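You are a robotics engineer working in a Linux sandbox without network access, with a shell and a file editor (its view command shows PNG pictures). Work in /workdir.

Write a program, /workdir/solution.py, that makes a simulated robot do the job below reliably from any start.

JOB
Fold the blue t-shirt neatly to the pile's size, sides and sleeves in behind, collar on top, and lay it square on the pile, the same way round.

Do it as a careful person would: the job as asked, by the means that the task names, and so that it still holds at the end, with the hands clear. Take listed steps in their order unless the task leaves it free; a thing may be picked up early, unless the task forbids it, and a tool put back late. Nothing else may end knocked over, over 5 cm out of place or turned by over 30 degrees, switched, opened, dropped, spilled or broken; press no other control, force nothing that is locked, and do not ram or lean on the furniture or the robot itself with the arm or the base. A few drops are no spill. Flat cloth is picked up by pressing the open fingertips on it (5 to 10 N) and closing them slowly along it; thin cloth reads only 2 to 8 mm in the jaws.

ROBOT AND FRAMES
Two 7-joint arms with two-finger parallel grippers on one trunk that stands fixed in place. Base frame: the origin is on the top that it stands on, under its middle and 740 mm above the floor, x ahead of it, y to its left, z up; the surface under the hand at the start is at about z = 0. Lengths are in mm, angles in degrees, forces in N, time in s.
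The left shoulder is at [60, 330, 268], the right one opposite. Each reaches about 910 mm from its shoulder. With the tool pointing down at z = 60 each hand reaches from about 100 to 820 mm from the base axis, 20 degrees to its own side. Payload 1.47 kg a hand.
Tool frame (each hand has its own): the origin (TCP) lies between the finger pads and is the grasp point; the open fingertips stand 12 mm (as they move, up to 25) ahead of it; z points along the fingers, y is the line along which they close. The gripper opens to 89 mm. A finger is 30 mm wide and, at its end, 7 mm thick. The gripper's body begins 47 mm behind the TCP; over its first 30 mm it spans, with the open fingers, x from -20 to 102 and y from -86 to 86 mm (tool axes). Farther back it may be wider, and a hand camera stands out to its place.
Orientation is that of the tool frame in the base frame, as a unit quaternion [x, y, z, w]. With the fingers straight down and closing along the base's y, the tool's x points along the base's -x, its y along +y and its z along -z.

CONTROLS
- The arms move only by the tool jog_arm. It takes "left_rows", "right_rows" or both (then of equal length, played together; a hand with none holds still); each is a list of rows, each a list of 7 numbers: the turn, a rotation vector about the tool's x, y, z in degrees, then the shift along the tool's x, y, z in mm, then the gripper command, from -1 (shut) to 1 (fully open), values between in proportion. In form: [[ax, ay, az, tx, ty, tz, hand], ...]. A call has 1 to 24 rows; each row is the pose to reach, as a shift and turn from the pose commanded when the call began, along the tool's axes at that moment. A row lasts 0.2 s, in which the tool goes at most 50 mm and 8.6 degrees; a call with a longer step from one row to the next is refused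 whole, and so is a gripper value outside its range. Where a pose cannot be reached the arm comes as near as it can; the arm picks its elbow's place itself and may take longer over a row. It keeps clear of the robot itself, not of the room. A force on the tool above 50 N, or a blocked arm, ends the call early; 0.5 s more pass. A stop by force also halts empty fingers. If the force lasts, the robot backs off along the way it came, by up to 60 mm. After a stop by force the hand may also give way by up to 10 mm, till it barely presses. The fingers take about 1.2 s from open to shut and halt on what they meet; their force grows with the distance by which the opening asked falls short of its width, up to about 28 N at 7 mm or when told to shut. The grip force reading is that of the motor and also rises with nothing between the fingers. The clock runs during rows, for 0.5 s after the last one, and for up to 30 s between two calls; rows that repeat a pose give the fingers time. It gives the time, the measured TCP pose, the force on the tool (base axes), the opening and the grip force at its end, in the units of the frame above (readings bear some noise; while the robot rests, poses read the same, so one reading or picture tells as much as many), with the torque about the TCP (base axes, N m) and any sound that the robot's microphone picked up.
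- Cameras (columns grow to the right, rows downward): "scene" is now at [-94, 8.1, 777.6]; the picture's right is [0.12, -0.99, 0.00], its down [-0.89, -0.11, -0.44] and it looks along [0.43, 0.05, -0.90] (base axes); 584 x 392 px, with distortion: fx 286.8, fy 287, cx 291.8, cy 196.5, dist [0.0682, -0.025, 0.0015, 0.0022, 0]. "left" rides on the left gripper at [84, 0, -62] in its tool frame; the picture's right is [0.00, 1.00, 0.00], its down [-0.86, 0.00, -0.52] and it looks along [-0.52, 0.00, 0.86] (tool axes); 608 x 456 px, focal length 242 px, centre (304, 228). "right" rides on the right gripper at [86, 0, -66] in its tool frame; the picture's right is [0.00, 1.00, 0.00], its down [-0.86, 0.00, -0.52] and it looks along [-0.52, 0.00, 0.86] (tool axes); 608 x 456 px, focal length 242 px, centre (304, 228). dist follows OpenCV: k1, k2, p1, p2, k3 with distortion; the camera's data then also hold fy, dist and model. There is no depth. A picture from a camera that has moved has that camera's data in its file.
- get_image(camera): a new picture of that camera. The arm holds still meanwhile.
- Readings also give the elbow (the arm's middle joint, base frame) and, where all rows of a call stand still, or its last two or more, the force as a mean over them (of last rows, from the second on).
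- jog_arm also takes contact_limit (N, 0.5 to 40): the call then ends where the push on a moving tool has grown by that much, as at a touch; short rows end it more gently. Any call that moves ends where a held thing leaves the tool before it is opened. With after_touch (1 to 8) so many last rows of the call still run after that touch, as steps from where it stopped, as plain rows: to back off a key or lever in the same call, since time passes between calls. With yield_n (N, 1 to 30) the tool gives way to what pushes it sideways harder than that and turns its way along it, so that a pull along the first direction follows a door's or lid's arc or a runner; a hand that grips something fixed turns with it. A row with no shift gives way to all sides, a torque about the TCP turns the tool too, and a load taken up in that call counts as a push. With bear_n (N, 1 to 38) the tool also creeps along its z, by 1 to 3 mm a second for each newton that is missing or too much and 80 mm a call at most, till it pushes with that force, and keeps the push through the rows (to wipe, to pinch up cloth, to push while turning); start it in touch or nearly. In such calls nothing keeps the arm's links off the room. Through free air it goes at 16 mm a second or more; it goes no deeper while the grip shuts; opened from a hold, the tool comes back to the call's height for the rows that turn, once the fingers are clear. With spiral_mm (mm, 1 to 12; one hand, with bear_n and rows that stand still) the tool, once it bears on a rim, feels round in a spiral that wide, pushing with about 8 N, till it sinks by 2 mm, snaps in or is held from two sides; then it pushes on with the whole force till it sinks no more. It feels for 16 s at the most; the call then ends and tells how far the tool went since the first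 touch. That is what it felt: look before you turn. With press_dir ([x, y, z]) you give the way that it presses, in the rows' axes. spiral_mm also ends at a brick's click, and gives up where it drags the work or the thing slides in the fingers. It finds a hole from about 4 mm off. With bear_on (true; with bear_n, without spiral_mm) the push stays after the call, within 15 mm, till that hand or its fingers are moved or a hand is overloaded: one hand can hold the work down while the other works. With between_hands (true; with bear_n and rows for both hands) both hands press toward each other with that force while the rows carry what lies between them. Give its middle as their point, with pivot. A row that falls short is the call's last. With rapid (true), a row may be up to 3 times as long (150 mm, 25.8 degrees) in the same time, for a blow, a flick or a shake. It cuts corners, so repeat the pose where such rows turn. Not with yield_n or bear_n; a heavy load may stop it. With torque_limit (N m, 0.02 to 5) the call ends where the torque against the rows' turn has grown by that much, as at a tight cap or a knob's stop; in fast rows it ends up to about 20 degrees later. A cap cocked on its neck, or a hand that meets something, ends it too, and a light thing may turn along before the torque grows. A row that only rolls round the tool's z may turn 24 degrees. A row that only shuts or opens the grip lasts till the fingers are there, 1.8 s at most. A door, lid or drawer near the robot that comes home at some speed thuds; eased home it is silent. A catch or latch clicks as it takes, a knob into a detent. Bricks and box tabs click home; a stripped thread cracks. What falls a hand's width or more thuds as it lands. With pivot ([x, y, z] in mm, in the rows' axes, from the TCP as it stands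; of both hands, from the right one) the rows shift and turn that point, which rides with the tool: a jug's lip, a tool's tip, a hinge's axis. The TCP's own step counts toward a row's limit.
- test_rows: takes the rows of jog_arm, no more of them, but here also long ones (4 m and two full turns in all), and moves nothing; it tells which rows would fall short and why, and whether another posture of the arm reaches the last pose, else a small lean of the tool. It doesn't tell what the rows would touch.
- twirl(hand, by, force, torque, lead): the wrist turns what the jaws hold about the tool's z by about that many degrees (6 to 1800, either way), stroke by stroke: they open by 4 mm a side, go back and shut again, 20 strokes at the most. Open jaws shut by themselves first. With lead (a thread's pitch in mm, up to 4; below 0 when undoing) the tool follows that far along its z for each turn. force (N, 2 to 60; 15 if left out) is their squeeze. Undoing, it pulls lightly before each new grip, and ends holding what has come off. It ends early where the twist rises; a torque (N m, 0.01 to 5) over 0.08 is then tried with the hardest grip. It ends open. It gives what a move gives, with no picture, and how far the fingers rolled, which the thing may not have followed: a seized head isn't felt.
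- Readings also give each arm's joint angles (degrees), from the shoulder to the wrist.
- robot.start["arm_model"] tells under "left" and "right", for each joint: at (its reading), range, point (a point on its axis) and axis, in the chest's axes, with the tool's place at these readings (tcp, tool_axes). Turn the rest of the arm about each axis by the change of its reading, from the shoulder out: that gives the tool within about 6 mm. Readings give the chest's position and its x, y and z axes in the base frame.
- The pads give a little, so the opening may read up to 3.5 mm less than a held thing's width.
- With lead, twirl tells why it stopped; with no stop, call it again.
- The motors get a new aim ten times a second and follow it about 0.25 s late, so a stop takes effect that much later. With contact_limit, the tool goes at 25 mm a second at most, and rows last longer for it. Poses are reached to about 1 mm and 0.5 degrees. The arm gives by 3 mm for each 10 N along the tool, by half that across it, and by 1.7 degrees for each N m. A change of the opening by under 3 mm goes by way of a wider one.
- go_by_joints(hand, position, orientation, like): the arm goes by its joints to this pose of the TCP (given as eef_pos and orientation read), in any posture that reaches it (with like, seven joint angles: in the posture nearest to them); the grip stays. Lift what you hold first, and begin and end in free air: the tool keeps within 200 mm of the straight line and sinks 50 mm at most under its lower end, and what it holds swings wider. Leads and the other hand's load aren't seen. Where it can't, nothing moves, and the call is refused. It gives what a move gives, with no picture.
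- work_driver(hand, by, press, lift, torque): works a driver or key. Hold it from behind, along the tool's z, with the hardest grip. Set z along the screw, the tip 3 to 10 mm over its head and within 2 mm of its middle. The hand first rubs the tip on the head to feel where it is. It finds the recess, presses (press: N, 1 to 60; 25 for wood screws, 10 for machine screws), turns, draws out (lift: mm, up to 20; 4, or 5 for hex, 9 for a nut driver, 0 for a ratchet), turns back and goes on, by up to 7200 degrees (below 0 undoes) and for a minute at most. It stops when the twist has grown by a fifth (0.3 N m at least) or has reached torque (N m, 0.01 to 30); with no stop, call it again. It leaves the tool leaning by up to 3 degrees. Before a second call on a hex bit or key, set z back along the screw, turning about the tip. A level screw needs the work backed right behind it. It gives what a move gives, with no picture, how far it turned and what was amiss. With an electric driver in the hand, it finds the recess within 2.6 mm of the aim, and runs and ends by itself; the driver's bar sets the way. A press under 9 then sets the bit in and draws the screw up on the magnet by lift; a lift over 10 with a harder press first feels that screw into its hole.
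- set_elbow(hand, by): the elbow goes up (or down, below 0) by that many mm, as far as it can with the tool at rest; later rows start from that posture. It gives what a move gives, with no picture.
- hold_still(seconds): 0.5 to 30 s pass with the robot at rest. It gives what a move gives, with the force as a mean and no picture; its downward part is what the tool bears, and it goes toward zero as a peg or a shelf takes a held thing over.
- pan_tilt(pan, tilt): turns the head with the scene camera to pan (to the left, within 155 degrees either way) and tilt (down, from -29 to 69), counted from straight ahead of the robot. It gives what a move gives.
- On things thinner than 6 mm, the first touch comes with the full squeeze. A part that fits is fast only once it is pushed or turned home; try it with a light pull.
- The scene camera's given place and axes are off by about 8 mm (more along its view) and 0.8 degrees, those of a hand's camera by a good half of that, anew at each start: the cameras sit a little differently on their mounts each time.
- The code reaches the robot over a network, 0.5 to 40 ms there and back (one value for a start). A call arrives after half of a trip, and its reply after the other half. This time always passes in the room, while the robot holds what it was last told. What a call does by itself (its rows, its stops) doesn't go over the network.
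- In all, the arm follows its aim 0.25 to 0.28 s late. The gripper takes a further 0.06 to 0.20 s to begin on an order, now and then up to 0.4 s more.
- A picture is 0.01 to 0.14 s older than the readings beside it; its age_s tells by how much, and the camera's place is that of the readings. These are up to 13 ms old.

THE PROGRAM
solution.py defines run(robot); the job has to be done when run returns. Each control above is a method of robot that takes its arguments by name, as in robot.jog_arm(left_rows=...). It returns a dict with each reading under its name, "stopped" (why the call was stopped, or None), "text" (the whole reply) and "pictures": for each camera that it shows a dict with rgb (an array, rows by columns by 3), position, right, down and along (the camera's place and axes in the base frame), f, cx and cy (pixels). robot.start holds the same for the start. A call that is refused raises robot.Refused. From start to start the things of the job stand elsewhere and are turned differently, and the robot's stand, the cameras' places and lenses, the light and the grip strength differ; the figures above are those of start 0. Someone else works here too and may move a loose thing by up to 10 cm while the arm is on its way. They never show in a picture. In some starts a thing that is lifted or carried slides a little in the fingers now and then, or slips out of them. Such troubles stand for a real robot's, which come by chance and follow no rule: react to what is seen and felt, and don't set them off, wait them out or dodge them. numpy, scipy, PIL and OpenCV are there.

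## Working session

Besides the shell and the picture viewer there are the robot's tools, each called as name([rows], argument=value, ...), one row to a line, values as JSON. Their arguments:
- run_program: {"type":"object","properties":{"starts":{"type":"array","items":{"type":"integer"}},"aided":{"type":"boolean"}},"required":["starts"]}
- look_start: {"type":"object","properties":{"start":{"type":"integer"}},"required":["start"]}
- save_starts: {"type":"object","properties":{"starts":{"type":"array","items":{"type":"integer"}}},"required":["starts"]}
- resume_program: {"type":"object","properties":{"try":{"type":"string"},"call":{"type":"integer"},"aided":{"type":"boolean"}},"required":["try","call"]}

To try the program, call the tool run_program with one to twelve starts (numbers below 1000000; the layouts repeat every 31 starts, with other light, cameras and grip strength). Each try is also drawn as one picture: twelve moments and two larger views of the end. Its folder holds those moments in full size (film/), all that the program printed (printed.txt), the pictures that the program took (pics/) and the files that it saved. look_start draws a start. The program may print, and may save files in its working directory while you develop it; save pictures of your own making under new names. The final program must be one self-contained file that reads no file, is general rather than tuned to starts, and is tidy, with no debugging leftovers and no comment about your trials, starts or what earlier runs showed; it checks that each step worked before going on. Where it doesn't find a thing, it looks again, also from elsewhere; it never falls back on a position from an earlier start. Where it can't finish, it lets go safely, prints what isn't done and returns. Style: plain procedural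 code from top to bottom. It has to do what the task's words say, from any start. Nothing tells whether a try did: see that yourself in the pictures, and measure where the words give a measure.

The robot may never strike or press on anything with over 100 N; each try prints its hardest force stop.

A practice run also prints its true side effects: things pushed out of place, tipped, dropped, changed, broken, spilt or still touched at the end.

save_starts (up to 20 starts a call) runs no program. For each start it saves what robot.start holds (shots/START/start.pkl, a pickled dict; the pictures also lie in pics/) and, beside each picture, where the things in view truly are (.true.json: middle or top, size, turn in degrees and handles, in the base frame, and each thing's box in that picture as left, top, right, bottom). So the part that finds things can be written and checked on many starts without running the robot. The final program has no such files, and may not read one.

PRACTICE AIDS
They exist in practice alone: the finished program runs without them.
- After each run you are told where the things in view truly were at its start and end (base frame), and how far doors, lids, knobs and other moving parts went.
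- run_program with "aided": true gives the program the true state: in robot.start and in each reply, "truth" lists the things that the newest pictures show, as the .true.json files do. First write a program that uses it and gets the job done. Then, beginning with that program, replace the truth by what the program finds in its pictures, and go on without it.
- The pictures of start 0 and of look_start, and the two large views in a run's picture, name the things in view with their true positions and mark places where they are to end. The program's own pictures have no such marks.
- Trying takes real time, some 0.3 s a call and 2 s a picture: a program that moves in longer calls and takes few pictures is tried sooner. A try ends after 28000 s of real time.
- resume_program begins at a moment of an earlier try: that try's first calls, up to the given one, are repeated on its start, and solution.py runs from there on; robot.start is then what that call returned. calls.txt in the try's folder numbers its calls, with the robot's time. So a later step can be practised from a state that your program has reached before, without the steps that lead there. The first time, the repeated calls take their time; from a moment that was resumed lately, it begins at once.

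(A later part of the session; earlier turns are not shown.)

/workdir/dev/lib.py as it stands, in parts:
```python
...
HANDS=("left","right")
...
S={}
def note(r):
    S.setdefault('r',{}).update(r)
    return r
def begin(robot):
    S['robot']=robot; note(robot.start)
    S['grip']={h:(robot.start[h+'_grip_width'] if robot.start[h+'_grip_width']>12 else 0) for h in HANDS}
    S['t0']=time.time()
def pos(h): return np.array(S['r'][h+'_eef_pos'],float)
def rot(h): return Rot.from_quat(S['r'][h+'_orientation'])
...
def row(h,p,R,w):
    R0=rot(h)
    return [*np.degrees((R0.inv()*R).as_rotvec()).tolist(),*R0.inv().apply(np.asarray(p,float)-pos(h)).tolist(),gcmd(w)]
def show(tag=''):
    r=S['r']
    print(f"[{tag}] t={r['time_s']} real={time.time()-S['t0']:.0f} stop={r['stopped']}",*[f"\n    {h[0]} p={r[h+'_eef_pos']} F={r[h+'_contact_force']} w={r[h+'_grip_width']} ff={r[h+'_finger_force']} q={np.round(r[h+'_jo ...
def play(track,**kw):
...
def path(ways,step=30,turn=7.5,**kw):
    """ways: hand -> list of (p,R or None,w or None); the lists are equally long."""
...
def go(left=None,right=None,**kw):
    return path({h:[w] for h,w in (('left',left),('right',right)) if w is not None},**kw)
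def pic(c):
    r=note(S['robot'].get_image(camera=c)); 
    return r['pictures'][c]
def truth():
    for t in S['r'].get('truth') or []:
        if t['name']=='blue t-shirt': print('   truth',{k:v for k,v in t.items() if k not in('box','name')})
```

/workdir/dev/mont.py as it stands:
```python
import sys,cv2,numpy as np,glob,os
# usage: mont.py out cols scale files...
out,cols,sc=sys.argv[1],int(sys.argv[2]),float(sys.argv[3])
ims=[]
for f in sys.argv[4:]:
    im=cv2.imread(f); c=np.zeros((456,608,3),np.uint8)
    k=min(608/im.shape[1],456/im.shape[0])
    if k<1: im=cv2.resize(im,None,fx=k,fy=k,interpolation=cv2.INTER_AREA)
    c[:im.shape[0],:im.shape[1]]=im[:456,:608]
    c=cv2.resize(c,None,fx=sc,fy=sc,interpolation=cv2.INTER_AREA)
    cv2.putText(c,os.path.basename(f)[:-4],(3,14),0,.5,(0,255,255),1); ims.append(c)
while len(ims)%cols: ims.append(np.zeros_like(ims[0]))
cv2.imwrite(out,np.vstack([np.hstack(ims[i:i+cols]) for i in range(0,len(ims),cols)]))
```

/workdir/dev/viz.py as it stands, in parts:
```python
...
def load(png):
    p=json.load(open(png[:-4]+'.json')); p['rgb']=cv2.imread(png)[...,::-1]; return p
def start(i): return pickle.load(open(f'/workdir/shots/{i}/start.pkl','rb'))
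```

View /workdir/m1.png

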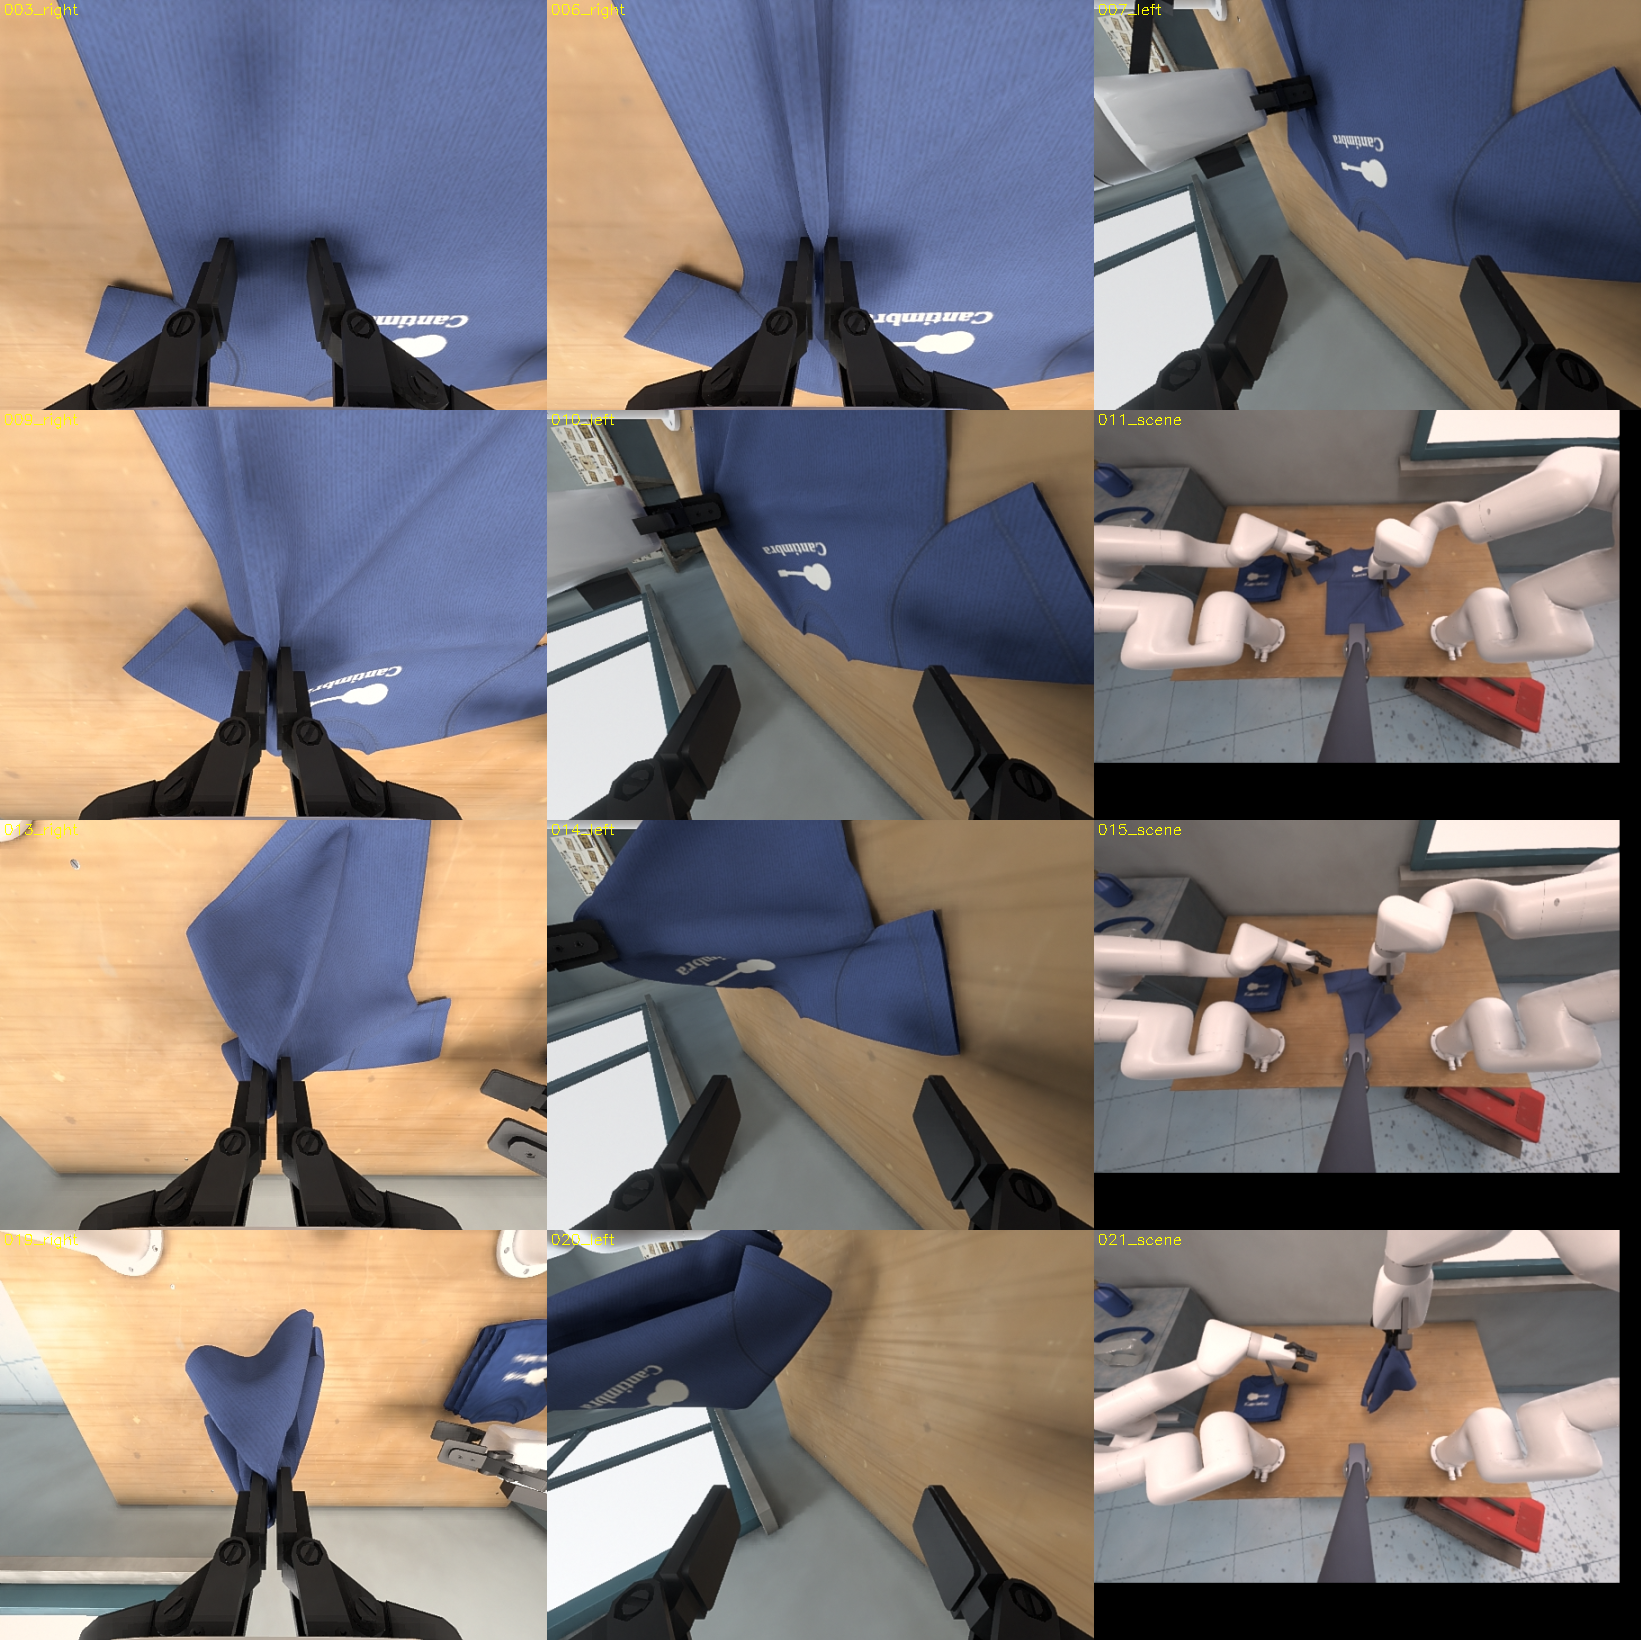

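```bash
cd /workdir; cat > dev/kin.py <<'EOF'
import numpy as np,pickle
from scipy.spatial.transform import Rotation as Rot
from scipy.optimize import least_squares
M=pickle.load(open('/workdir/shots/0/start.pkl','rb'))['arm_model']
DOWN=Rot.from_quat([0,1,0,0])
def down(yaw,tilt=(0,0,0)): return Rot.from_rotvec(np.radians(tilt))*Rot.from_euler('z',yaw,degrees=True)*DOWN
def fk(h,q,pts=False):
    m=M[h]; R=np.eye(3); t=np.zeros(3); P=[]
    Rs=Rot.from_rotvec(np.array(m['axis'])*np.radians(np.array(q)-m['at'])[:,None]).as_matrix()
    for i in range(7):
        p=np.array(m['point'][i]); P.append(R@p+t+[0,0,268])
        t=R@(p-Rs[i]@p)+t; R=R@Rs[i]
    out=R@np.array(m['tcp'])+t+[0,0,268], R@np.array(m['tool_axes']).T
    return (*out,np.array(P)) if pts else out
def ik(h,p,R,q0,w=0.02):
    lo,hi=np.array(M[h]['range']).T; q0=np.clip(q0,lo+1,hi-1)
    def f(q):
        a,B=fk(h,q); return np.r_[a-p,300*(Rot.from_matrix(B)*R.inv()).as_rotvec(),w*(q-q0)]
    s=least_squares(f,q0,bounds=(lo,hi)); return np.round(s.x).astype(int),round(np.linalg.norm(s.fun[:6]),1)
EOF
python3 -c "
import sys; sys.path.insert(0,'dev')
from kin import *
print(fk('left',[83, -56, -90, 168, -19, 18, -175])[0])
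for h,p,yaw,tilt in [('left',[200,383,85],180,(0,0,0)),('left',[200,333,85],180,(0,0,0)),('left',[200,333,85],180,(0,20,0)),('left',[200,383,85],90,(0,0,0)),('left',[200,383,300],90,(0,0,0)),('left',[360,383,85],90,(0,0,0)),('left',[250,200,27],180,(0,0,0)),('left',[250,200,27],0,(0,0,0)),('left',[160,125,27],270,(0,0,0)),('left',[160,70,27],270,(0,0,0)),('left',[550,125,420],270,(0,0,0)),('left',[520,-140,27],0,(0,0,0)),('left',[520,-140,27],180,(0,0,0)),('right',[360,320,85],90,(0,0,0)),('right',[360,420,85],90,(30,0,0)),('right',[360,420,85],90,(45,0,0)),('right',[200,420,280],90,(45,0,0))]:
    s=1 if h=='left' else -1
    a=np.degrees(np.arctan2(p[1]-330*s,p[0]-60))
    j7=(s*(yaw-a)-175+180)%360-180
    q,e=ik(h,np.array(p),down(yaw,tilt),np.array([-s*a,0,0,130,0,50,j7]))
    print(h,p,yaw,tilt,q,e,np.round(fk(h,q,1)[2][3]))
"
```

```text
[335.77516501 131.34147412 110.90951871]
left [200, 383, 85] 180 (0, 0, 0) [ -69 -116   68  181   67  116  -70] 1.6 [  8.  59. 157.]
left [200, 333, 85] 180 (0, 0, 0) [ -50 -116   66  181   65  116  -51] 7.8 [-79.  90. 159.]
left [200, 333, 85] 180 (0, 20, 0) [  0 -39  -1 174  -1  65   0] 0.0 [-84. 331. 529.]
left [200, 383, 85] 90 (0, 0, 0) [  28 -116  -68  181  -67  116  -61] 1.7 [-157.  501.  157.]
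left [200, 383, 300] 90 (0, 0, 0) [ -19  -69   -1  151   -1   98 -110] 0.0 [-181.  248.  422.]
left [360, 383, 85] 90 (0, 0, 0) [  -9  -17   -1  161    0   36 -100] 0.0 [ 25. 325. 564.]
left [250, 200, 27] 180 (0, 0, 0) [ 35 -19  -1 177  -1  22  35] 0.0 [ 23. 357. 562.]
left [250, 200, 27] 0 (0, 0, 0) [  35  -19   -1  177   -1   22 -145] 0.0 [ 23. 357. 562.]
left [160, 125, 27] 270 (0, 0, 0) [ 65 -20  -1 177  -1  22 155] 0.0 [ 39. 377. 561.]
left [160, 70, 27] 270 (0, 0, 0) [ 70  -9  -1 168   0  21 159] 0.0 [ 63. 325. 566.]
left [550, 125, 420] 270 (0, 0, 0) [ 22  16   0  65   0  99 113] 0.0 [182. 281. 535.]
left [520, -140, 27] 0 (0, 0, 0) [  45   51    1   76   -1   54 -134] 0.0 [244. 145. 412.]
left [520, -140, 27] 180 (0, 0, 0) [45 51  1 76 -1 54 46] 0.0 [244. 145. 412.]
right [360, 320, 85] 90 (0, 0, 0) [ 65  66   0  38   0  76 155] 0.1 [182. -68. 339.]
right [360, 420, 85] 90 (30, 0, 0) [ 61  64  10  53   7  36 149] 0.0 [191. -75. 350.]
right [360, 420, 85] 90 (45, 0, 0) [ 50  61  26  71   6  11 139] 0.0 [ 222. -101.  369.]
right [200, 420, 280] 90 (45, 0, 0) [ 69  32  12  86  10  19 159] 0.0 [ 121. -140.  489.]
```

```bash
cd /workdir; cat >> dev/lib.py <<'EOF'
SG={'left':1,'right':-1}
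def home(h,p=None,yaw=None):
    s=SG[h]; p=[330,190*s,280] if p is None else p; yaw=-90*s if yaw is None else yaw
    a=np.degrees(np.arctan2(p[1]-330*s,p[0]-60))
    like=[float(-s*a),-30.,0.,135.,0.,70.,float((s*(yaw-a)+5)%360-180)]
    note(S['robot'].go_by_joints(hand=h,position=list(map(float,p)),orientation=down(yaw).as_quat().tolist(),like=like))
def squeeze(hs,force=7,n=5):
    tr={h:[(pos(h),rot(h),S['grip'][h])]*2+[(pos(h),rot(h),w) for w in np.linspace(S['grip'][h],0,n+1)[1:]]+[(pos(h),rot(h),0)] for h in hs}
    play(tr,bear_n=force)
def shirt():
    t=[t for t in S['r']['truth'] if t['name']=='blue t-shirt'][0]
    return t
def rz(a): 
    a=np.radians(a); return np.array([[np.cos(a),-np.sin(a)],[np.sin(a),np.cos(a)]])
def xyz(p,z): return np.array([p[0],p[1],z],float)
def pics(*cs):
    for c in cs or ('left','right','scene'): pic(c)
    truth()
EOF
cat > dev/e2.py <<'EOF'
def run(robot):
    begin(robot)
    t=shirt(); c=np.array(t['own_corners'])[:,:2]; hem=(c[0]+c[1])/2; d=np.array(t['neck'][:2])-hem
    a=np.degrees(np.arctan2(d[1],d[0]))
    P=lambda v,u: hem+rz(a)@[v,u]
    home('left'); home('right'); show('home')
    note(robot.pan_tilt(pan=0,tilt=64))
    pics()
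    L,R=P(336,140),P(322,-140)
    go(left=(xyz(L,60),down(a-90),40),right=(xyz(R,60),down(a+90),36),step=45)
    go(left=(xyz(L,32),),right=(xyz(R,32),),step=15); show('hover')
    squeeze(HANDS); show('pinch'); pics('left','right')
    mid=(L+R)/2
    path({h:[(xyz(p+rz(a)@[-30,0],120),),([330,140*SG[h],300],down(-90*SG[h])),([400,140*SG[h],430],),([540,140*SG[h],430],)] for h,p in (('left',L),('right',R))},step=25); show('up')
    note(robot.hold_still(seconds=1)); pics()
    path({h:[([540,140*SG[h],370],),([470,140*SG[h],290],),([350,140*SG[h],160],down(-90*SG[h],(0,-15,0)))] for h in HANDS},step=20); show('half'); pics('scene')
    path({h:[([240,140*SG[h],60],down(-90*SG[h],(0,-25,0))),([170,140*SG[h],35],)] for h in HANDS},step=20); show('laid'); pics()
    go(left=(None,None,40),right=(None,None,40))
    path({h:[([160,140*SG[h],60],),([200,150*SG[h],150],down(-90*SG[h])),([330,200*SG[h],280],)] for h in HANDS},step=35); show('off'); pics()
EOF
cat dev/lib.py dev/e2.py > solution.py
```

```text
(no output)
```

run_program(starts=[0], aided=true)

```text
start 0: the program ran to its end; ended at 40 s after 27 calls; force stops 0; side effects: none; picture: runs/006_start0/film.png
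truly, at the start (base frame, mm): blue t-shirt middle [307.0, -30.0, 2.0], its own corners (two of the hem, then the upper outer ends) [[95.0, 112.0, 2.0], [109.0, -189.0, 2.0], [418.0, -255.0, 3.0], [398.0, 205.0, 3.0]], the middle of its top edge [487.0, -22.0, 2.0], 100% lying open; folded blue t-shirt middle [287.0, 383.0, 51.0], turned -90.0 degrees; folded blue t-shirt middle [282.0, 384.0, 30.0], turned -89.0 degrees; folded blue t-shirt middle [288.0, 378.0, 10.0], turned -91.0 degrees
truly, at the end (base frame, mm): blue t-shirt middle [335.0, -9.0, 8.0], its own corners (two of the hem, then the upper outer ends) [[517.0, 128.0, 6.0], [497.0, -157.0, 2.0], [255.0, -214.0, 4.0], [264.0, 206.0, 13.0]], the middle of its top edge [296.0, -4.0, 22.0], 76% lying open; folded blue t-shirt middle [287.0, 383.0, 51.0], turned -90.0 degrees; folded blue t-shirt middle [282.0, 384.0, 30.0], turned -89.0 degrees
, 11, -4, 142, 2, 26, 111]
   truth {'centre': [321.0, -29.0, 3.0], 'corners': [[418.0, 201.0, 4.0], [113.0, 114.0, 2.0], [125.0, -187.0, 2.0], [425.0, -259.0, 5.0]], 'top_z': 17.0, 'own_corners': [[113.0, 114.0, 2.0], [125.0, -187.0, 2.0], [433.0, -250.0, 7.0], [418.0, 201.0, 4.0]], 'lies_open': 0.98, 'neck': [481.0, -23.0, 2.0]}
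[up] t=28.2 real=77 stop=None 
    l p=[538.3, 143.8, 423.9] F=[-0.2, -0.4, 1.5] w=2.8 ff=25.4 q=[24, 11, -3, 71, 1, 98, 111] 
    r p=[539.8, -137.8, 425.6] F=[-0.5, 0.6, -0.2] w=3.9 ff=27.9 q=[24, 13, -3, 68, 1, 100, 112]
   truth {'centre': [536.0, -5.0, 286.0], 'corners': [[523.0, 230.0, 363.0], [508.0, -206.0, 360.0], [569.0, -185.0, 337.0], [536.0, 225.0, 372.0]], 'top_z': 413.0, 'own_corners': [[519.0, 131.0, 82.0], [508.0, -154.0, 97.0], [519.0, -211.0, 371.0], [536.0, 225.0, 372.0]], 'lies_open': 0.18, 'neck': [574.0, 3.0, 374.0]}
[half] t=34.1 real=99 stop=None 
    l p=[351.2, 140.8, 164.7] F=[0.3, -0.8, 0.0] w=2.8 ff=26.0 q=[29, -28, 8, 158, -8, 38, 133] 
    r p=[350.7, -140.0, 159.8] F=[0.0, 0.3, 0.4] w=3.9 ff=27.9 q=[30, -27, 8, 158, -9, 37, 134]
   truth {'centre': [384.0, -5.0, 60.0], 'corners': [[518.0, 127.0, 6.0], [341.0, 225.0, 102.0], [335.0, -206.0, 87.0], [497.0, -157.0, 2.0]], 'top_z': 154.0, 'own_corners': [[518.0, 127.0, 6.0], [497.0, -157.0, 2.0], [343.0, -212.0, 101.0], [353.0, 222.0, 114.0]], 'lies_open': 0.48, 'neck': [395.0, 1.0, 118.0]}
[laid] t=36.9 real=111 stop=None 
    l p=[245.9, 137.5, 65.4] F=[-0.7, -0.8, -0.1] w=2.8 ff=25.0 q=[32, -31, 27, 180, -25, 16, 170] 
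    r p=[246.5, -142.7, 65.1] F=[-0.1, 0.9, -0.2] w=3.1 ff=27.6 q=[34, -32, 24, 181, -28, 16, 172]
   truth {'centre': [338.0, -8.0, 14.0], 'corners': [[263.0, 199.0, 22.0], [254.0, -209.0, 19.0], [497.0, -157.0, 2.0], [517.0, 128.0, 6.0]], 'top_z': 56.0, 'own_corners': [[517.0, 128.0, 6.0], [497.0, -157.0, 2.0], [257.0, -212.0, 7.0], [273.0, 204.0, 13.0]], 'lies_open': 0.73, 'neck': [297.0, -2.0, 27.0]}
[off] t=39.4 real=120 stop=None 
    l p=[226.3, 137.0, 66.0] F=[0.7, -0.1, 1.3] w=40.1 ff=0.0 q=[41, -34, 24, 181, -25, 21, 175] 
    r p=[235.9, -140.6, 65.1] F=[-0.3, -0.5, -0.3] w=39.2 ff=0.0 q=[39, -33, 22, 181, -29, 19, 175]
   truth {'centre': [335.0, -9.0, 8.0], 'corners': [[253.0, 197.0, 18.0], [248.0, -211.0, 14.0], [497.0, -157.0, 2.0], [517.0, 128.0, 6.0]], 'top_z': 35.0, 'own_corners': [[517.0, 128.0, 6.0], [497.0, -157.0, 2.0], [255.0, -214.0, 4.0], [264.0, 206.0, 13.0]], 'lies_open': 0.76, 'neck': [296.0, -4.0, 22.0]}
```

```bash
cd /workdir; head -24 runs/006_start0/printed.txt | cut -c1-200; python3 dev/mont.py m1.png 4 0.72 $(ls runs/006_start0/pics/*.png | tail -n +4)
```

```text
[home] t=11.9 real=7 stop=None 
    l p=[330.3, 189.6, 280.0] F=[0.2, 0.6, -0.2] w=88.6 ff=0.0 q=[29, -35, -2, 139, -1, 75, 118] 
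    r p=[330.1, -190.5, 280.3] F=[0.6, -0.6, 1.1] w=88.8 ff=0.1 q=[29, -35, -1, 139, -1, 75, 118]
   truth {'centre': [307.0, -30.0, 2.0], 'corners': [[398.0, 205.0, 3.0], [95.0, 112.0, 2.0], [109.0, -189.0, 2.0], [418.0, -255.0, 3.0]], 'top_z': 9.0, 'own_corners': [[95.0, 112.0, 2.0], [109.0, -18
[hover] t=16.0 real=13 stop=None 
    l p=[432.3, 117.7, 30.1] F=[-0.3, -0.1, 0.1] w=39.5 ff=0.1 q=[28, 14, 2, 138, -1, 29, 123] 
    r p=[428.9, -161.4, 30.3] F=[0.4, 0.0, 0.9] w=35.2 ff=0.0 q=[28, 10, -4, 142, 1, 27, 111]
[pinch] t=22.8 real=56 stop=None 
    l p=[432.6, 115.8, 26.9] F=[-0.9, 0.7, 7.0] w=3.4 ff=25.7 q=[28, 14, 1, 137, -1, 29, 123] 
    r p=[430.5, -160.2, 27.1] F=[0.1, -0.2, 6.5] w=3.9 ff=28.1 q=[28, 11, -4, 142, 2, 26, 111]
   truth {'centre': [321.0, -29.0, 3.0], 'corners': [[418.0, 201.0, 4.0], [113.0, 114.0, 2.0], [125.0, -187.0, 2.0], [425.0, -259.0, 5.0]], 'top_z': 17.0, 'own_corners': [[113.0, 114.0, 2.0], [125.0, 
[up] t=28.2 real=77 stop=None 
    l p=[538.3, 143.8, 423.9] F=[-0.2, -0.4, 1.5] w=2.8 ff=25.4 q=[24, 11, -3, 71, 1, 98, 111] 
    r p=[539.8, -137.8, 425.6] F=[-0.5, 0.6, -0.2] w=3.9 ff=27.9 q=[24, 13, -3, 68, 1, 100, 112]
   truth {'centre': [536.0, -5.0, 286.0], 'corners': [[523.0, 230.0, 363.0], [508.0, -206.0, 360.0], [569.0, -185.0, 337.0], [536.0, 225.0, 372.0]], 'top_z': 413.0, 'own_corners': [[519.0, 131.0, 82.0
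[half] t=34.1 real=99 stop=None 
    l p=[351.2, 140.8, 164.7] F=[0.3, -0.8, 0.0] w=2.8 ff=26.0 q=[29, -28, 8, 158, -8, 38, 133] 
    r p=[350.7, -140.0, 159.8] F=[0.0, 0.3, 0.4] w=3.9 ff=27.9 q=[30, -27, 8, 158, -9, 37, 134]
   truth {'centre': [384.0, -5.0, 60.0], 'corners': [[518.0, 127.0, 6.0], [341.0, 225.0, 102.0], [335.0, -206.0, 87.0], [497.0, -157.0, 2.0]], 'top_z': 154.0, 'own_corners': [[518.0, 127.0, 6.0], [497
[laid] t=36.9 real=111 stop=None 
    l p=[245.9, 137.5, 65.4] F=[-0.7, -0.8, -0.1] w=2.8 ff=25.0 q=[32, -31, 27, 180, -25, 16, 170] 
    r p=[246.5, -142.7, 65.1] F=[-0.1, 0.9, -0.2] w=3.1 ff=27.6 q=[34, -32, 24, 181, -28, 16, 172]
   truth {'centre': [338.0, -8.0, 14.0], 'corners': [[263.0, 199.0, 22.0], [254.0, -209.0, 19.0], [497.0, -157.0, 2.0], [517.0, 128.0, 6.0]], 'top_z': 56.0, 'own_corners': [[517.0, 128.0, 6.0], [497.0
[off] t=39.4 real=120 stop=None 
```

View /workdir/m1.png

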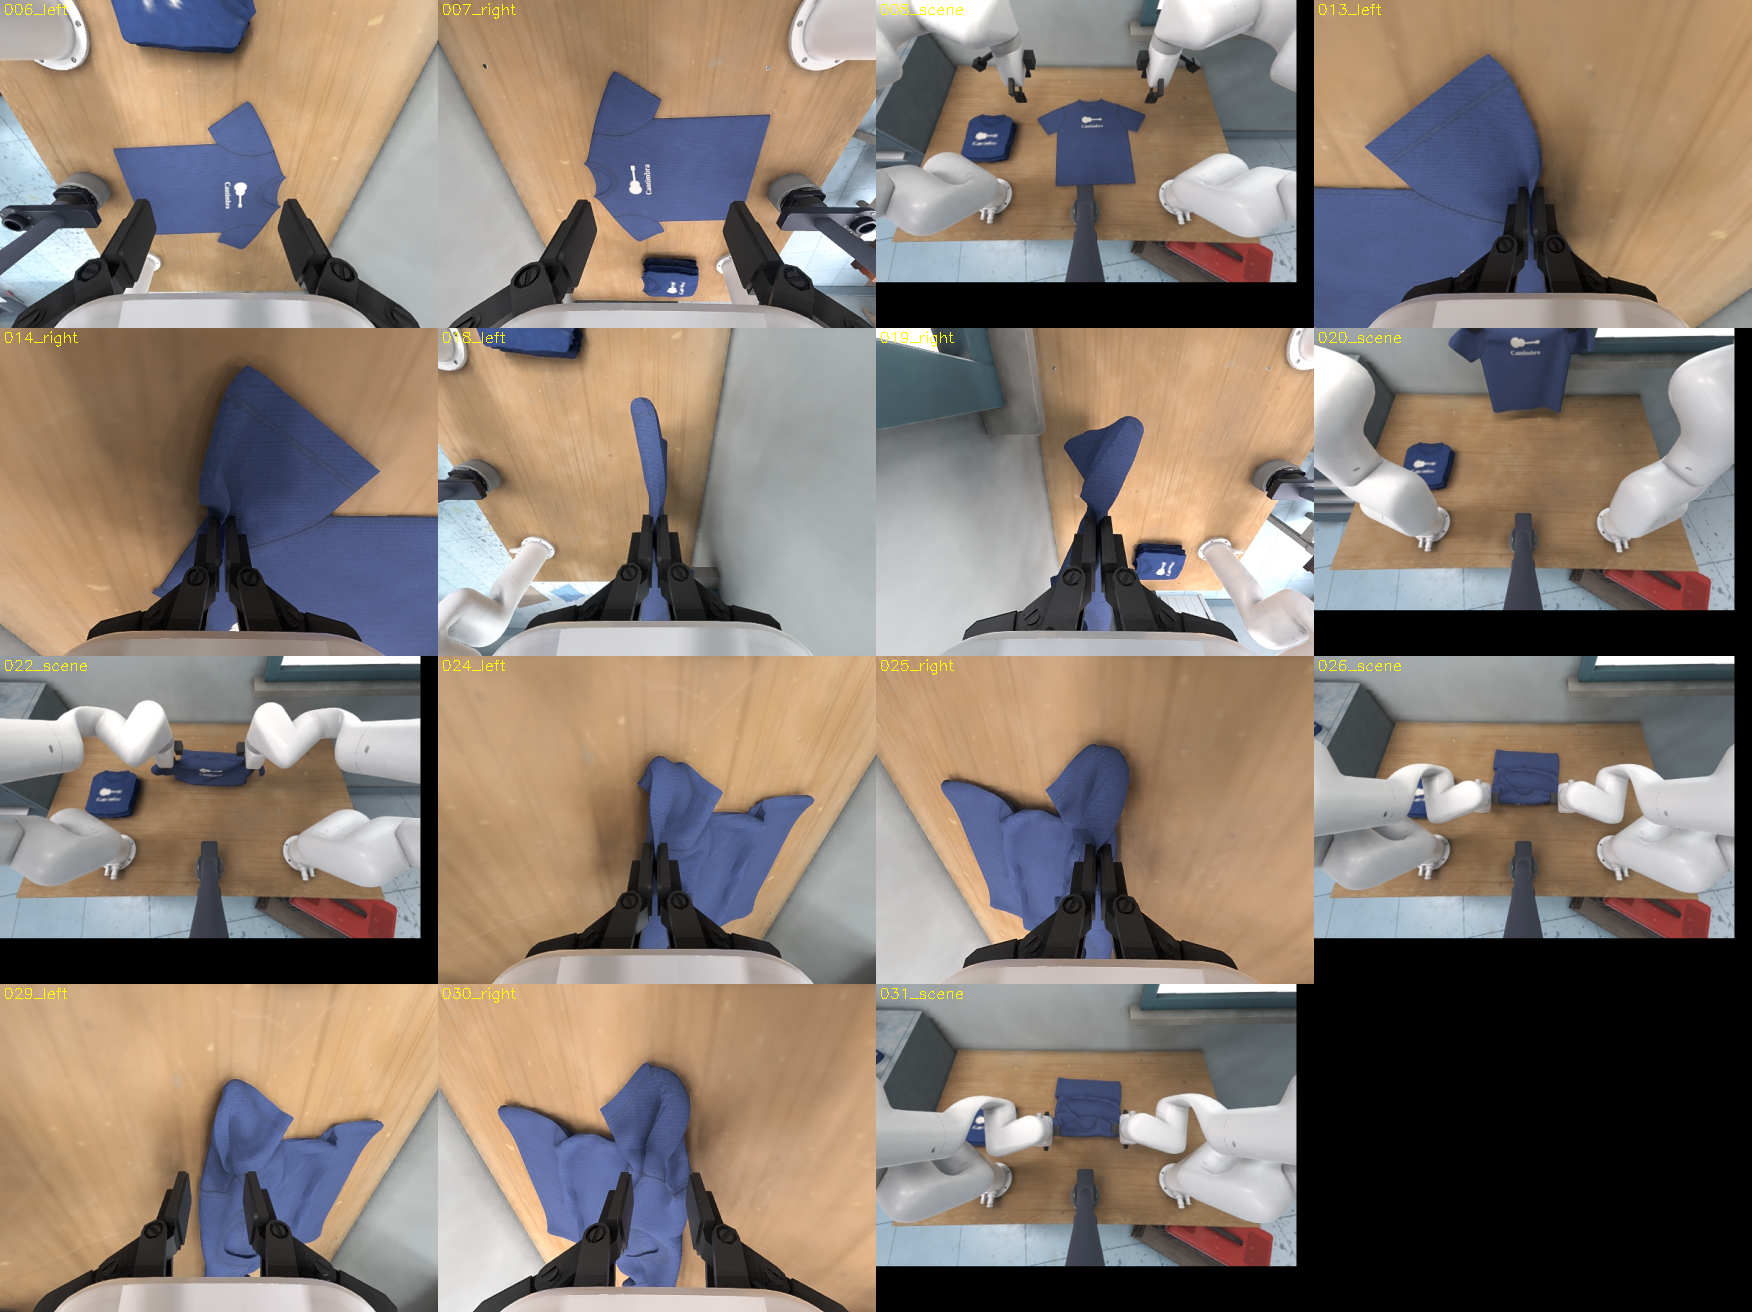

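View /workdir/runs/006_start0/film.png

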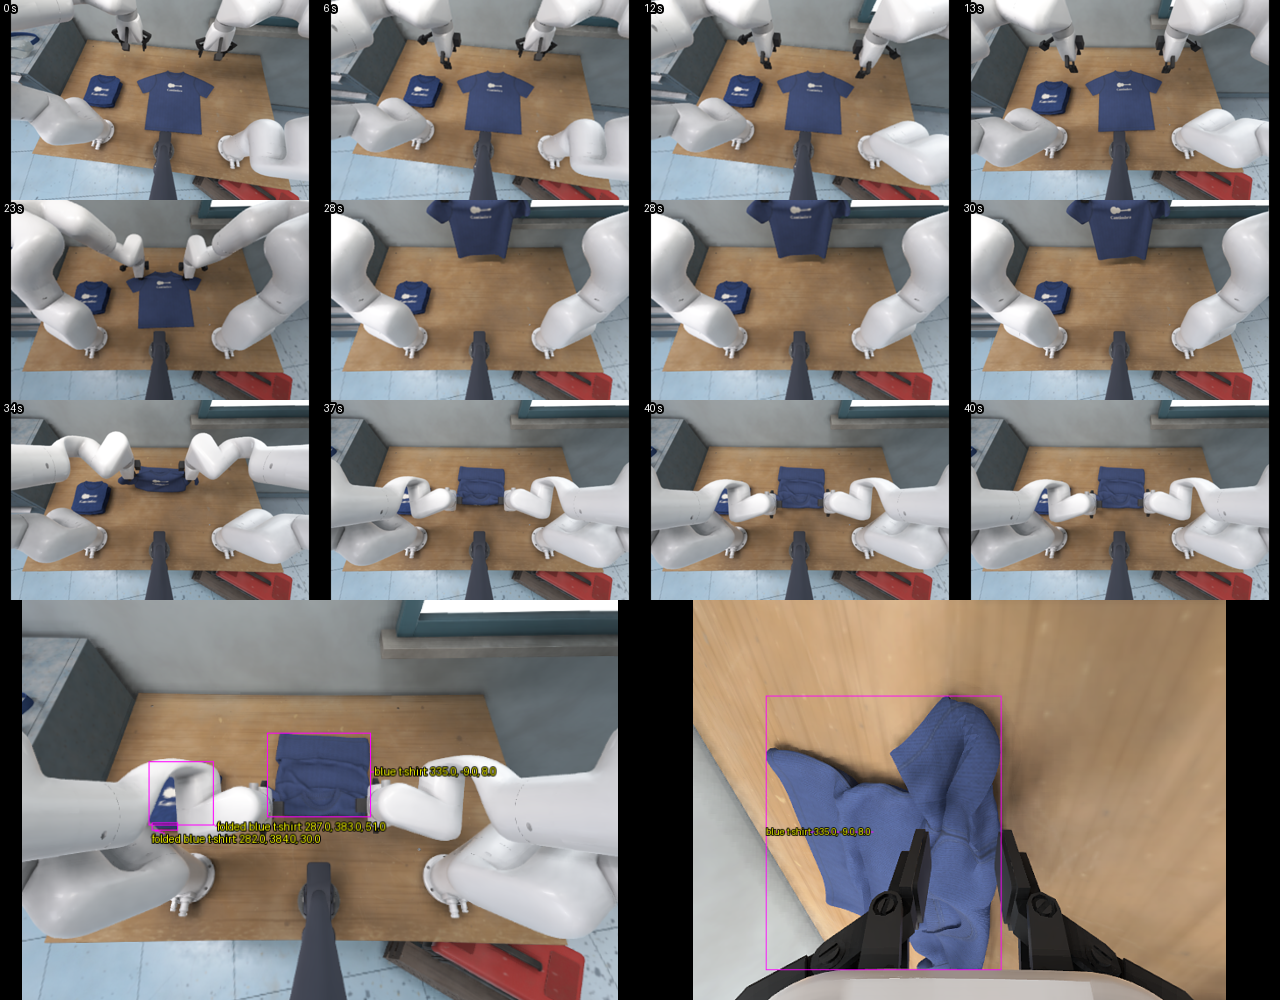

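```bash
cd /workdir; cat >> dev/lib.py <<'EOF'
IDS={(307,-30):0,(316,-35):1,(260,-2):2,(328,-22):3,(254,-27):4,(323,-63):5,(302,-44):6,(315,63):7,(251,-33):8,(334,-50):9,(260,80):10,(315,-101):11}
def sid(): return IDS[tuple(int(v) for v in shirt()['centre'][:2])]
def proj(p,P):
    P=np.asarray(P,float)-np.asarray(p['position'])
    z=P@np.asarray(p['along']); zz=np.maximum(z,1e-3)
    x=P@np.asarray(p['right'])/zz; y=P@np.asarray(p['down'])/zz
    r2=x*x+y*y
    if p.get('dist') is not None:
        k1,k2,p1,p2,k3=p['dist']; k=1+k1*r2+k2*r2**2+k3*r2**3
        x,y=x*k+2*p1*x*y+p2*(r2+2*x*x), y*k+p1*(r2+2*y*y)+2*p2*x*y
    bad=(z<=1)|(r2>2.6)
    return np.where(bad,-10,p['f']*x+p['cx']),np.where(bad,-10,p.get('fy',p['f'])*y+p['cy'])
def topv(p,z=3,x0=80,x1=640,y0=-300,y1=300):
    X,Y=np.meshgrid(np.arange(x1,x0,-1.),np.arange(y1,y0,-1.),indexing='ij')
    u,v=proj(p,np.stack([X,Y,np.full_like(X,z)],-1))
    return cv2.remap(np.ascontiguousarray(p['rgb'][...,::-1]),u.astype('f4'),v.astype('f4'),cv2.INTER_CUBIC)
def survey(name,z=3):
    go(left=([360,150,300],down(-90),89),right=([360,-150,300],down(90),89),step=45)
    a,b=topv(pic('left'),z),topv(pic('right'),z); truth()
    im=np.hstack([a[:,:300],b[:,300:]])
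    for x in range(100,640,100):
        for y in range(-200,300,100): cv2.drawMarker(im,(300-y,640-x),(0,255,0),0,6)
    cv2.imwrite(f'top_{name}.png',im)
def truth():
    for t in S['r'].get('truth') or []:
        if t['name']=='blue t-shirt': print('   T',*[f"{k}={np.round(t[k]).astype(int).tolist()}".replace(' ','') for k in ('own_corners','neck','top_z')],t['lies_open'])
def show(tag=''):
    r=S['r']
    print(f"[{tag}] t={r['time_s']} real={time.time()-S['t0']:.0f}",*[f"{h[0].upper()} {np.round(r[h+'_eef_pos']).astype(int).tolist()} F{np.round(r[h+'_contact_force']).astype(int).tolist()} w{r[h+'_grip_width']}".replace(', ',',') for h in HANDS])
def play(track,**kw):
    n=len(next(iter(track.values())))
    k=int(np.ceil(n/24)); m=int(np.ceil(n/k))
    for i in range(0,n,m):
        rows={h+'_rows':[row(h,*w) for w in t[i:i+m]] for h,t in track.items()}
        r=note(S['robot'].jog_arm(**rows,**kw))
        for h,t in track.items(): S['grip'][h]=t[i:i+m][-1][2]
        if r['stopped']:
            print('STOPPED',r['stopped']); return False
        if not kw and max(np.linalg.norm(pos(h)-t[i:i+m][-1][0]) for h,t in track.items())>9:
            print('SHORT',{h:(np.round(t[i:i+m][-1][0]).tolist(),r[h+'_eef_pos'],np.round(r[h+'_joint angles']).tolist()) for h,t in track.items()},r['text'].split('head pan')[-1][20:400])
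    return True
EOF
cat > dev/e3.py <<'EOF'
def run(robot):
    begin(robot)
    u,inn,op={0:(140,12,40),1:(115,10,30),2:(90,10,30),3:(115,16,24)}[sid()]
    t=shirt(); c=np.array(t['own_corners'])[:,:2]; hem=(c[0]+c[1])/2; d=np.array(t['neck'][:2])-hem
    a=np.degrees(np.arctan2(d[1],d[0]))
    P=lambda v,u: hem+rz(a)@[v,u]
    home('left'); home('right')
    note(robot.pan_tilt(pan=0,tilt=64))
    v=398-(u-50)*.54-inn
    L,R=P(v,u),P(v,-u)
    path({'left':[(xyz(L,60),down(a-90),op),(xyz(L,33),)],'right':[(xyz(R,60),down(a+90),op),(xyz(R,33),)]},step=40)
    squeeze(HANDS,n=3); show('pinch')
    path({h:[(xyz(p+rz(a)@[-30,0],120),),([380,u*SG[h],300],down(-90*SG[h])),([470,u*SG[h],410],),([585,u*SG[h],410],down(-90*SG[h],(0,-15,0)))] for h,p in (('left',L),('right',R))},step=25); show('up')
    pics('scene')
    path({h:[([585,u*SG[h],v+25],),([500,u*SG[h],v-35],down(-90*SG[h])),([350,u*SG[h],150],),([240,u*SG[h],50],),([190,u*SG[h],32],)] for h in HANDS},step=20); show('laid'); truth()
    go(left=(None,None,45),right=(None,None,45))
    path({h:[([185,u*SG[h],70],),([220,u*SG[h],150],)] for h in HANDS},step=25); survey('flip')
EOF
cat dev/lib.py dev/e3.py > solution.py
```

```text
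(no output)
```

run_program(starts=[0,1,2,3], aided=true)

```text
start 0: the program ran to its end; ended at 38 s after 14 calls; force stops 0; side effects: none; picture: runs/007_start0/film.png
truly, at the start (base frame, mm): blue t-shirt middle [307.0, -30.0, 2.0], its own corners (two of the hem, then the upper outer ends) [[95.0, 112.0, 2.0], [109.0, -189.0, 2.0], [418.0, -255.0, 3.0], [398.0, 205.0, 3.0]], the middle of its top edge [487.0, -22.0, 2.0], 100% lying open; folded blue t-shirt middle [287.0, 383.0, 51.0], turned -90.0 degrees; folded blue t-shirt middle [282.0, 384.0, 30.0], turned -89.0 degrees; folded blue t-shirt middle [288.0, 378.0, 10.0], turned -91.0 degrees
truly, at the end (base frame, mm): blue t-shirt middle [307.0, 4.0, 5.0], its own corners (two of the hem, then the upper outer ends) [[502.0, 153.0, 2.0], [503.0, -141.0, 2.0], [221.0, -213.0, 7.0], [224.0, 188.0, 1.0]], the middle of its top edge [224.0, -1.0, 8.0], 88% lying open; folded blue t-shirt middle [287.0, 383.0, 51.0], turned -90.0 degrees; folded blue t-shirt middle [282.0, 384.0, 30.0], turned -89.0 degrees; folded blue t-shirt middle [288.0, 378.0, 10.0], turned -91.0 degrees
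[pinch] t=18.5 real=29 L [433,112,27] F[-1,-2,6] w3.5 R [447,-167,27] F[-2,0,6] w3.2
[up] t=24.4 real=58 L [586,140,406] F[0,0,0] w3.3 R [583,-140,406] F[0,0,-1] w3.2
   T own_corners=[[577,152,62],[573,-139,60],[574,-213,350],[552,191,337]] neck=[628,2,369] top_z=395 0.19
[laid] t=32.7 real=100 L [190,140,34] F[0,-1,1] w3.3 R [190,-140,32] F[0,1,0] w3.2
   T own_corners=[[502,153,2],[504,-141,2],[223,-213,6],[224,188,1]] neck=[230,2,11] top_z=41 0.87
   T own_corners=[[502,153,2],[503,-141,2],[221,-213,7],[224,188,1]] neck=[224,-1,8] top_z=48 0.88

start 1: the program ran to its end; ended at 44 s after 14 calls; force stops 0; side effects: none; picture: runs/007_start1/film.png
truly, at the start (base frame, mm): blue t-shirt middle [316.0, -35.0, 2.0], its own corners (two of the hem, then the upper outer ends) [[94.0, 89.0, 2.0], [131.0, -210.0, 3.0], [444.0, -251.0, 3.0], [387.0, 205.0, 3.0]], the middle of its top edge [495.0, -13.0, 2.0], 100% lying open; folded blue t-shirt middle [287.0, 383.0, 51.0], turned -90.0 degrees; folded blue t-shirt middle [282.0, 384.0, 30.0], turned -89.0 degrees; folded blue t-shirt middle [288.0, 378.0, 10.0], turned -91.0 degrees
truly, at the end (base frame, mm): blue t-shirt middle [327.0, -2.0, 5.0], its own corners (two of the hem, then the upper outer ends) [[514.0, 138.0, 11.0], [519.0, -147.0, 2.0], [261.0, -186.0, 1.0], [276.0, 174.0, 1.0]], the middle of its top edge [159.0, 3.0, 2.0], 92% lying open; folded blue t-shirt middle [287.0, 383.0, 51.0], turned -90.0 degrees; folded blue t-shirt middle [282.0, 384.0, 30.0], turned -89.0 degrees; folded blue t-shirt middle [288.0, 378.0, 10.0], turned -91.0 degrees
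[pinch] t=26.6 real=74 L [450,96,27] F[-2,0,7] w1.8 R [478,-131,28] F[-1,0,7] w3.5
[up] t=32.0 real=118 L [587,117,405] F[-1,-1,-1] w1.5 R [583,-114,406] F[0,1,0] w3.0
   T own_corners=[[573,135,41],[581,-145,45],[543,-177,308],[558,167,294]] neck=[625,-3,369] top_z=389 0.18
[laid] t=39.3 real=173 L [190,115,32] F[0,-1,1] w1.1 R [191,-115,34] F[1,1,1] w3.0
   T own_corners=[[514,138,11],[519,-147,2],[262,-186,2],[270,172,1]] neck=[203,-5,34] top_z=49 0.86
   T own_corners=[[514,138,11],[519,-147,2],[261,-186,1],[276,174,1]] neck=[159,3,2] top_z=27 0.92

start 2: the program ran to its end; ended at 42 s after 14 calls; force stops 0; side effects: none; picture: runs/007_start2/film.png
truly, at the start (base frame, mm): blue t-shirt middle [260.0, -2.0, 2.0], its own corners (two of the hem, then the upper outer ends) [[52.0, 145.0, 2.0], [58.0, -156.0, 2.0], [365.0, -230.0, 3.0], [357.0, 230.0, 3.0]], the middle of its top edge [440.0, 1.0, 2.0], 100% lying open; folded blue t-shirt middle [287.0, 383.0, 51.0], turned -90.0 degrees; folded blue t-shirt middle [282.0, 384.0, 30.0], turned -89.0 degrees; folded blue t-shirt middle [288.0, 378.0, 10.0], turned -91.0 degrees
truly, at the end (base frame, mm): blue t-shirt middle [375.0, -72.0, 11.0], its own corners (two of the hem, then the upper outer ends) [[463.0, -14.0, 2.0], [531.0, -68.0, 9.0], [304.0, -156.0, 1.0], [475.0, -30.0, 19.0]], the middle of its top edge [235.0, -30.0, 22.0], 41% lying open; folded blue t-shirt middle [287.0, 383.0, 51.0], turned -90.0 degrees; folded blue t-shirt middle [282.0, 384.0, 30.0], turned -89.0 degrees; folded blue t-shirt middle [288.0, 378.0, 10.0], turned -91.0 degrees
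[pinch] t=23.9 real=59 L [423,91,26] F[-1,0,6] w0.0 R [423,-87,27] F[-2,0,8] w3.6
[up] t=29.2 real=106 L [584,90,405] F[0,0,1] w0.0 R [585,-91,406] F[0,1,0] w3.6
   T own_corners=[[509,-12,2],[635,-86,28],[553,-128,253],[638,-44,87]] neck=[631,-61,329] top_z=391 0.14
[laid] t=36.3 real=160 L [191,91,30] F[0,0,1] w0.0 R [188,-92,33] F[0,0,2] w3.2
   T own_corners=[[463,-14,2],[531,-68,10],[299,-156,1],[474,-30,21]] neck=[234,-38,25] top_z=39 0.4
   T own_corners=[[463,-14,2],[531,-68,9],[304,-156,1],[475,-30,19]] neck=[235,-30,22] top_z=41 0.41

start 3: the program ran to its end; ended at 38 s after 14 calls; force stops 0; side effects: none; picture: runs/007_start3/film.png
truly, at the start (base frame, mm): blue t-shirt middle [328.0, -22.0, 2.0], its own corners (two of the hem, then the upper outer ends) [[153.0, 163.0, 2.0], [99.0, -133.0, 2.0], [385.0, -266.0, 3.0], [469.0, 186.0, 3.0]], the middle of its top edge [505.0, -54.0, 2.0], 100% lying open; folded blue t-shirt middle [287.0, 383.0, 51.0], turned -90.0 degrees; folded blue t-shirt middle [282.0, 384.0, 30.0], turned -89.0 degrees; folded blue t-shirt middle [288.0, 378.0, 10.0], turned -91.0 degrees
truly, at the end (base frame, mm): blue t-shirt middle [316.0, 2.0, 6.0], its own corners (two of the hem, then the upper outer ends) [[476.0, 148.0, 2.0], [518.0, -130.0, 2.0], [255.0, -157.0, 1.0], [266.0, 186.0, 1.0]], the middle of its top edge [144.0, -2.0, 2.0], 87% lying open; folded blue t-shirt middle [287.0, 383.0, 51.0], turned -90.0 degrees; folded blue t-shirt middle [282.0, 384.0, 30.0], turned -89.0 degrees; folded blue t-shirt middle [288.0, 378.0, 10.0], turned -91.0 degrees
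[pinch] t=20.4 real=46 L [490,66,27] F[0,0,7] w3.1 R [449,-160,27] F[-2,0,7] w3.5
[up] t=25.9 real=102 L [585,114,406] F[0,-1,1] w2.7 R [584,-117,406] F[0,1,0] w3.2
   T own_corners=[[557,102,44],[575,-130,42],[582,-180,298],[629,145,273]] neck=[621,-4,390] top_z=401 0.14
[laid] t=33.3 real=162 L [190,114,33] F[1,0,3] w2.7 R [191,-114,33] F[2,1,3] w2.7
   T own_corners=[[476,148,2],[518,-130,2],[255,-157,1],[262,183,3]] neck=[213,-5,33] top_z=45 0.79
   T own_corners=[[476,148,2],[518,-130,2],[255,-157,1],[266,186,1]] neck=[144,-2,2] top_z=31 0.87
```

```bash
cd /workdir; ls runs; ls runs/007*/
```

```text
002_start1
004_start2
005_start2
006_start0
007_start0
007_start1
007_start2
007_start3
runs/007_start0/:
calls.txt
film
film.png
pics
printed.txt
solution.py
top_flip.png

runs/007_start1/:
calls.txt
film
film.png
pics
printed.txt
solution.py
top_flip.png

runs/007_start2/:
calls.txt
film
film.png
pics
printed.txt
solution.py
top_flip.png

runs/007_start3/:
calls.txt
film
film.png
pics
printed.txt
solution.py
top_flip.png
```

```bash
cd /workdir; cat > dev/cat.py <<'EOF'
import sys,cv2,numpy as np,os
out,cols,w=sys.argv[1],int(sys.argv[2]),int(sys.argv[3])
ims=[]
for f in sys.argv[4:]:
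    im=cv2.imread(f); k=w/im.shape[1]
    c=cv2.resize(im,(w,int(im.shape[0]*k)),interpolation=cv2.INTER_AREA if k<1 else cv2.INTER_CUBIC)
    cv2.putText(c,f.replace('runs/','').replace('pics/','')[:-4],(3,12),0,.42,(0,255,255),1); ims.append(c)
while len(ims)%cols: ims.append(np.zeros_like(ims[0][:1]))
rows=[]
for i in range(0,len(ims),cols):
    H=max(a.shape[0] for a in ims[i:i+cols]); rows.append(np.hstack([np.pad(a,((0,H-a.shape[0]),(0,0),(0,0))) for a in ims[i:i+cols]]))
cv2.imwrite(out,np.vstack(rows))
EOF
python3 dev/cat.py m1.png 4 420 runs/007*/top_flip.png $(for i in 0 1 2 3; do ls runs/007_start$i/pics/*scene.png | tail -1; done)
```

```text
(no output)
```

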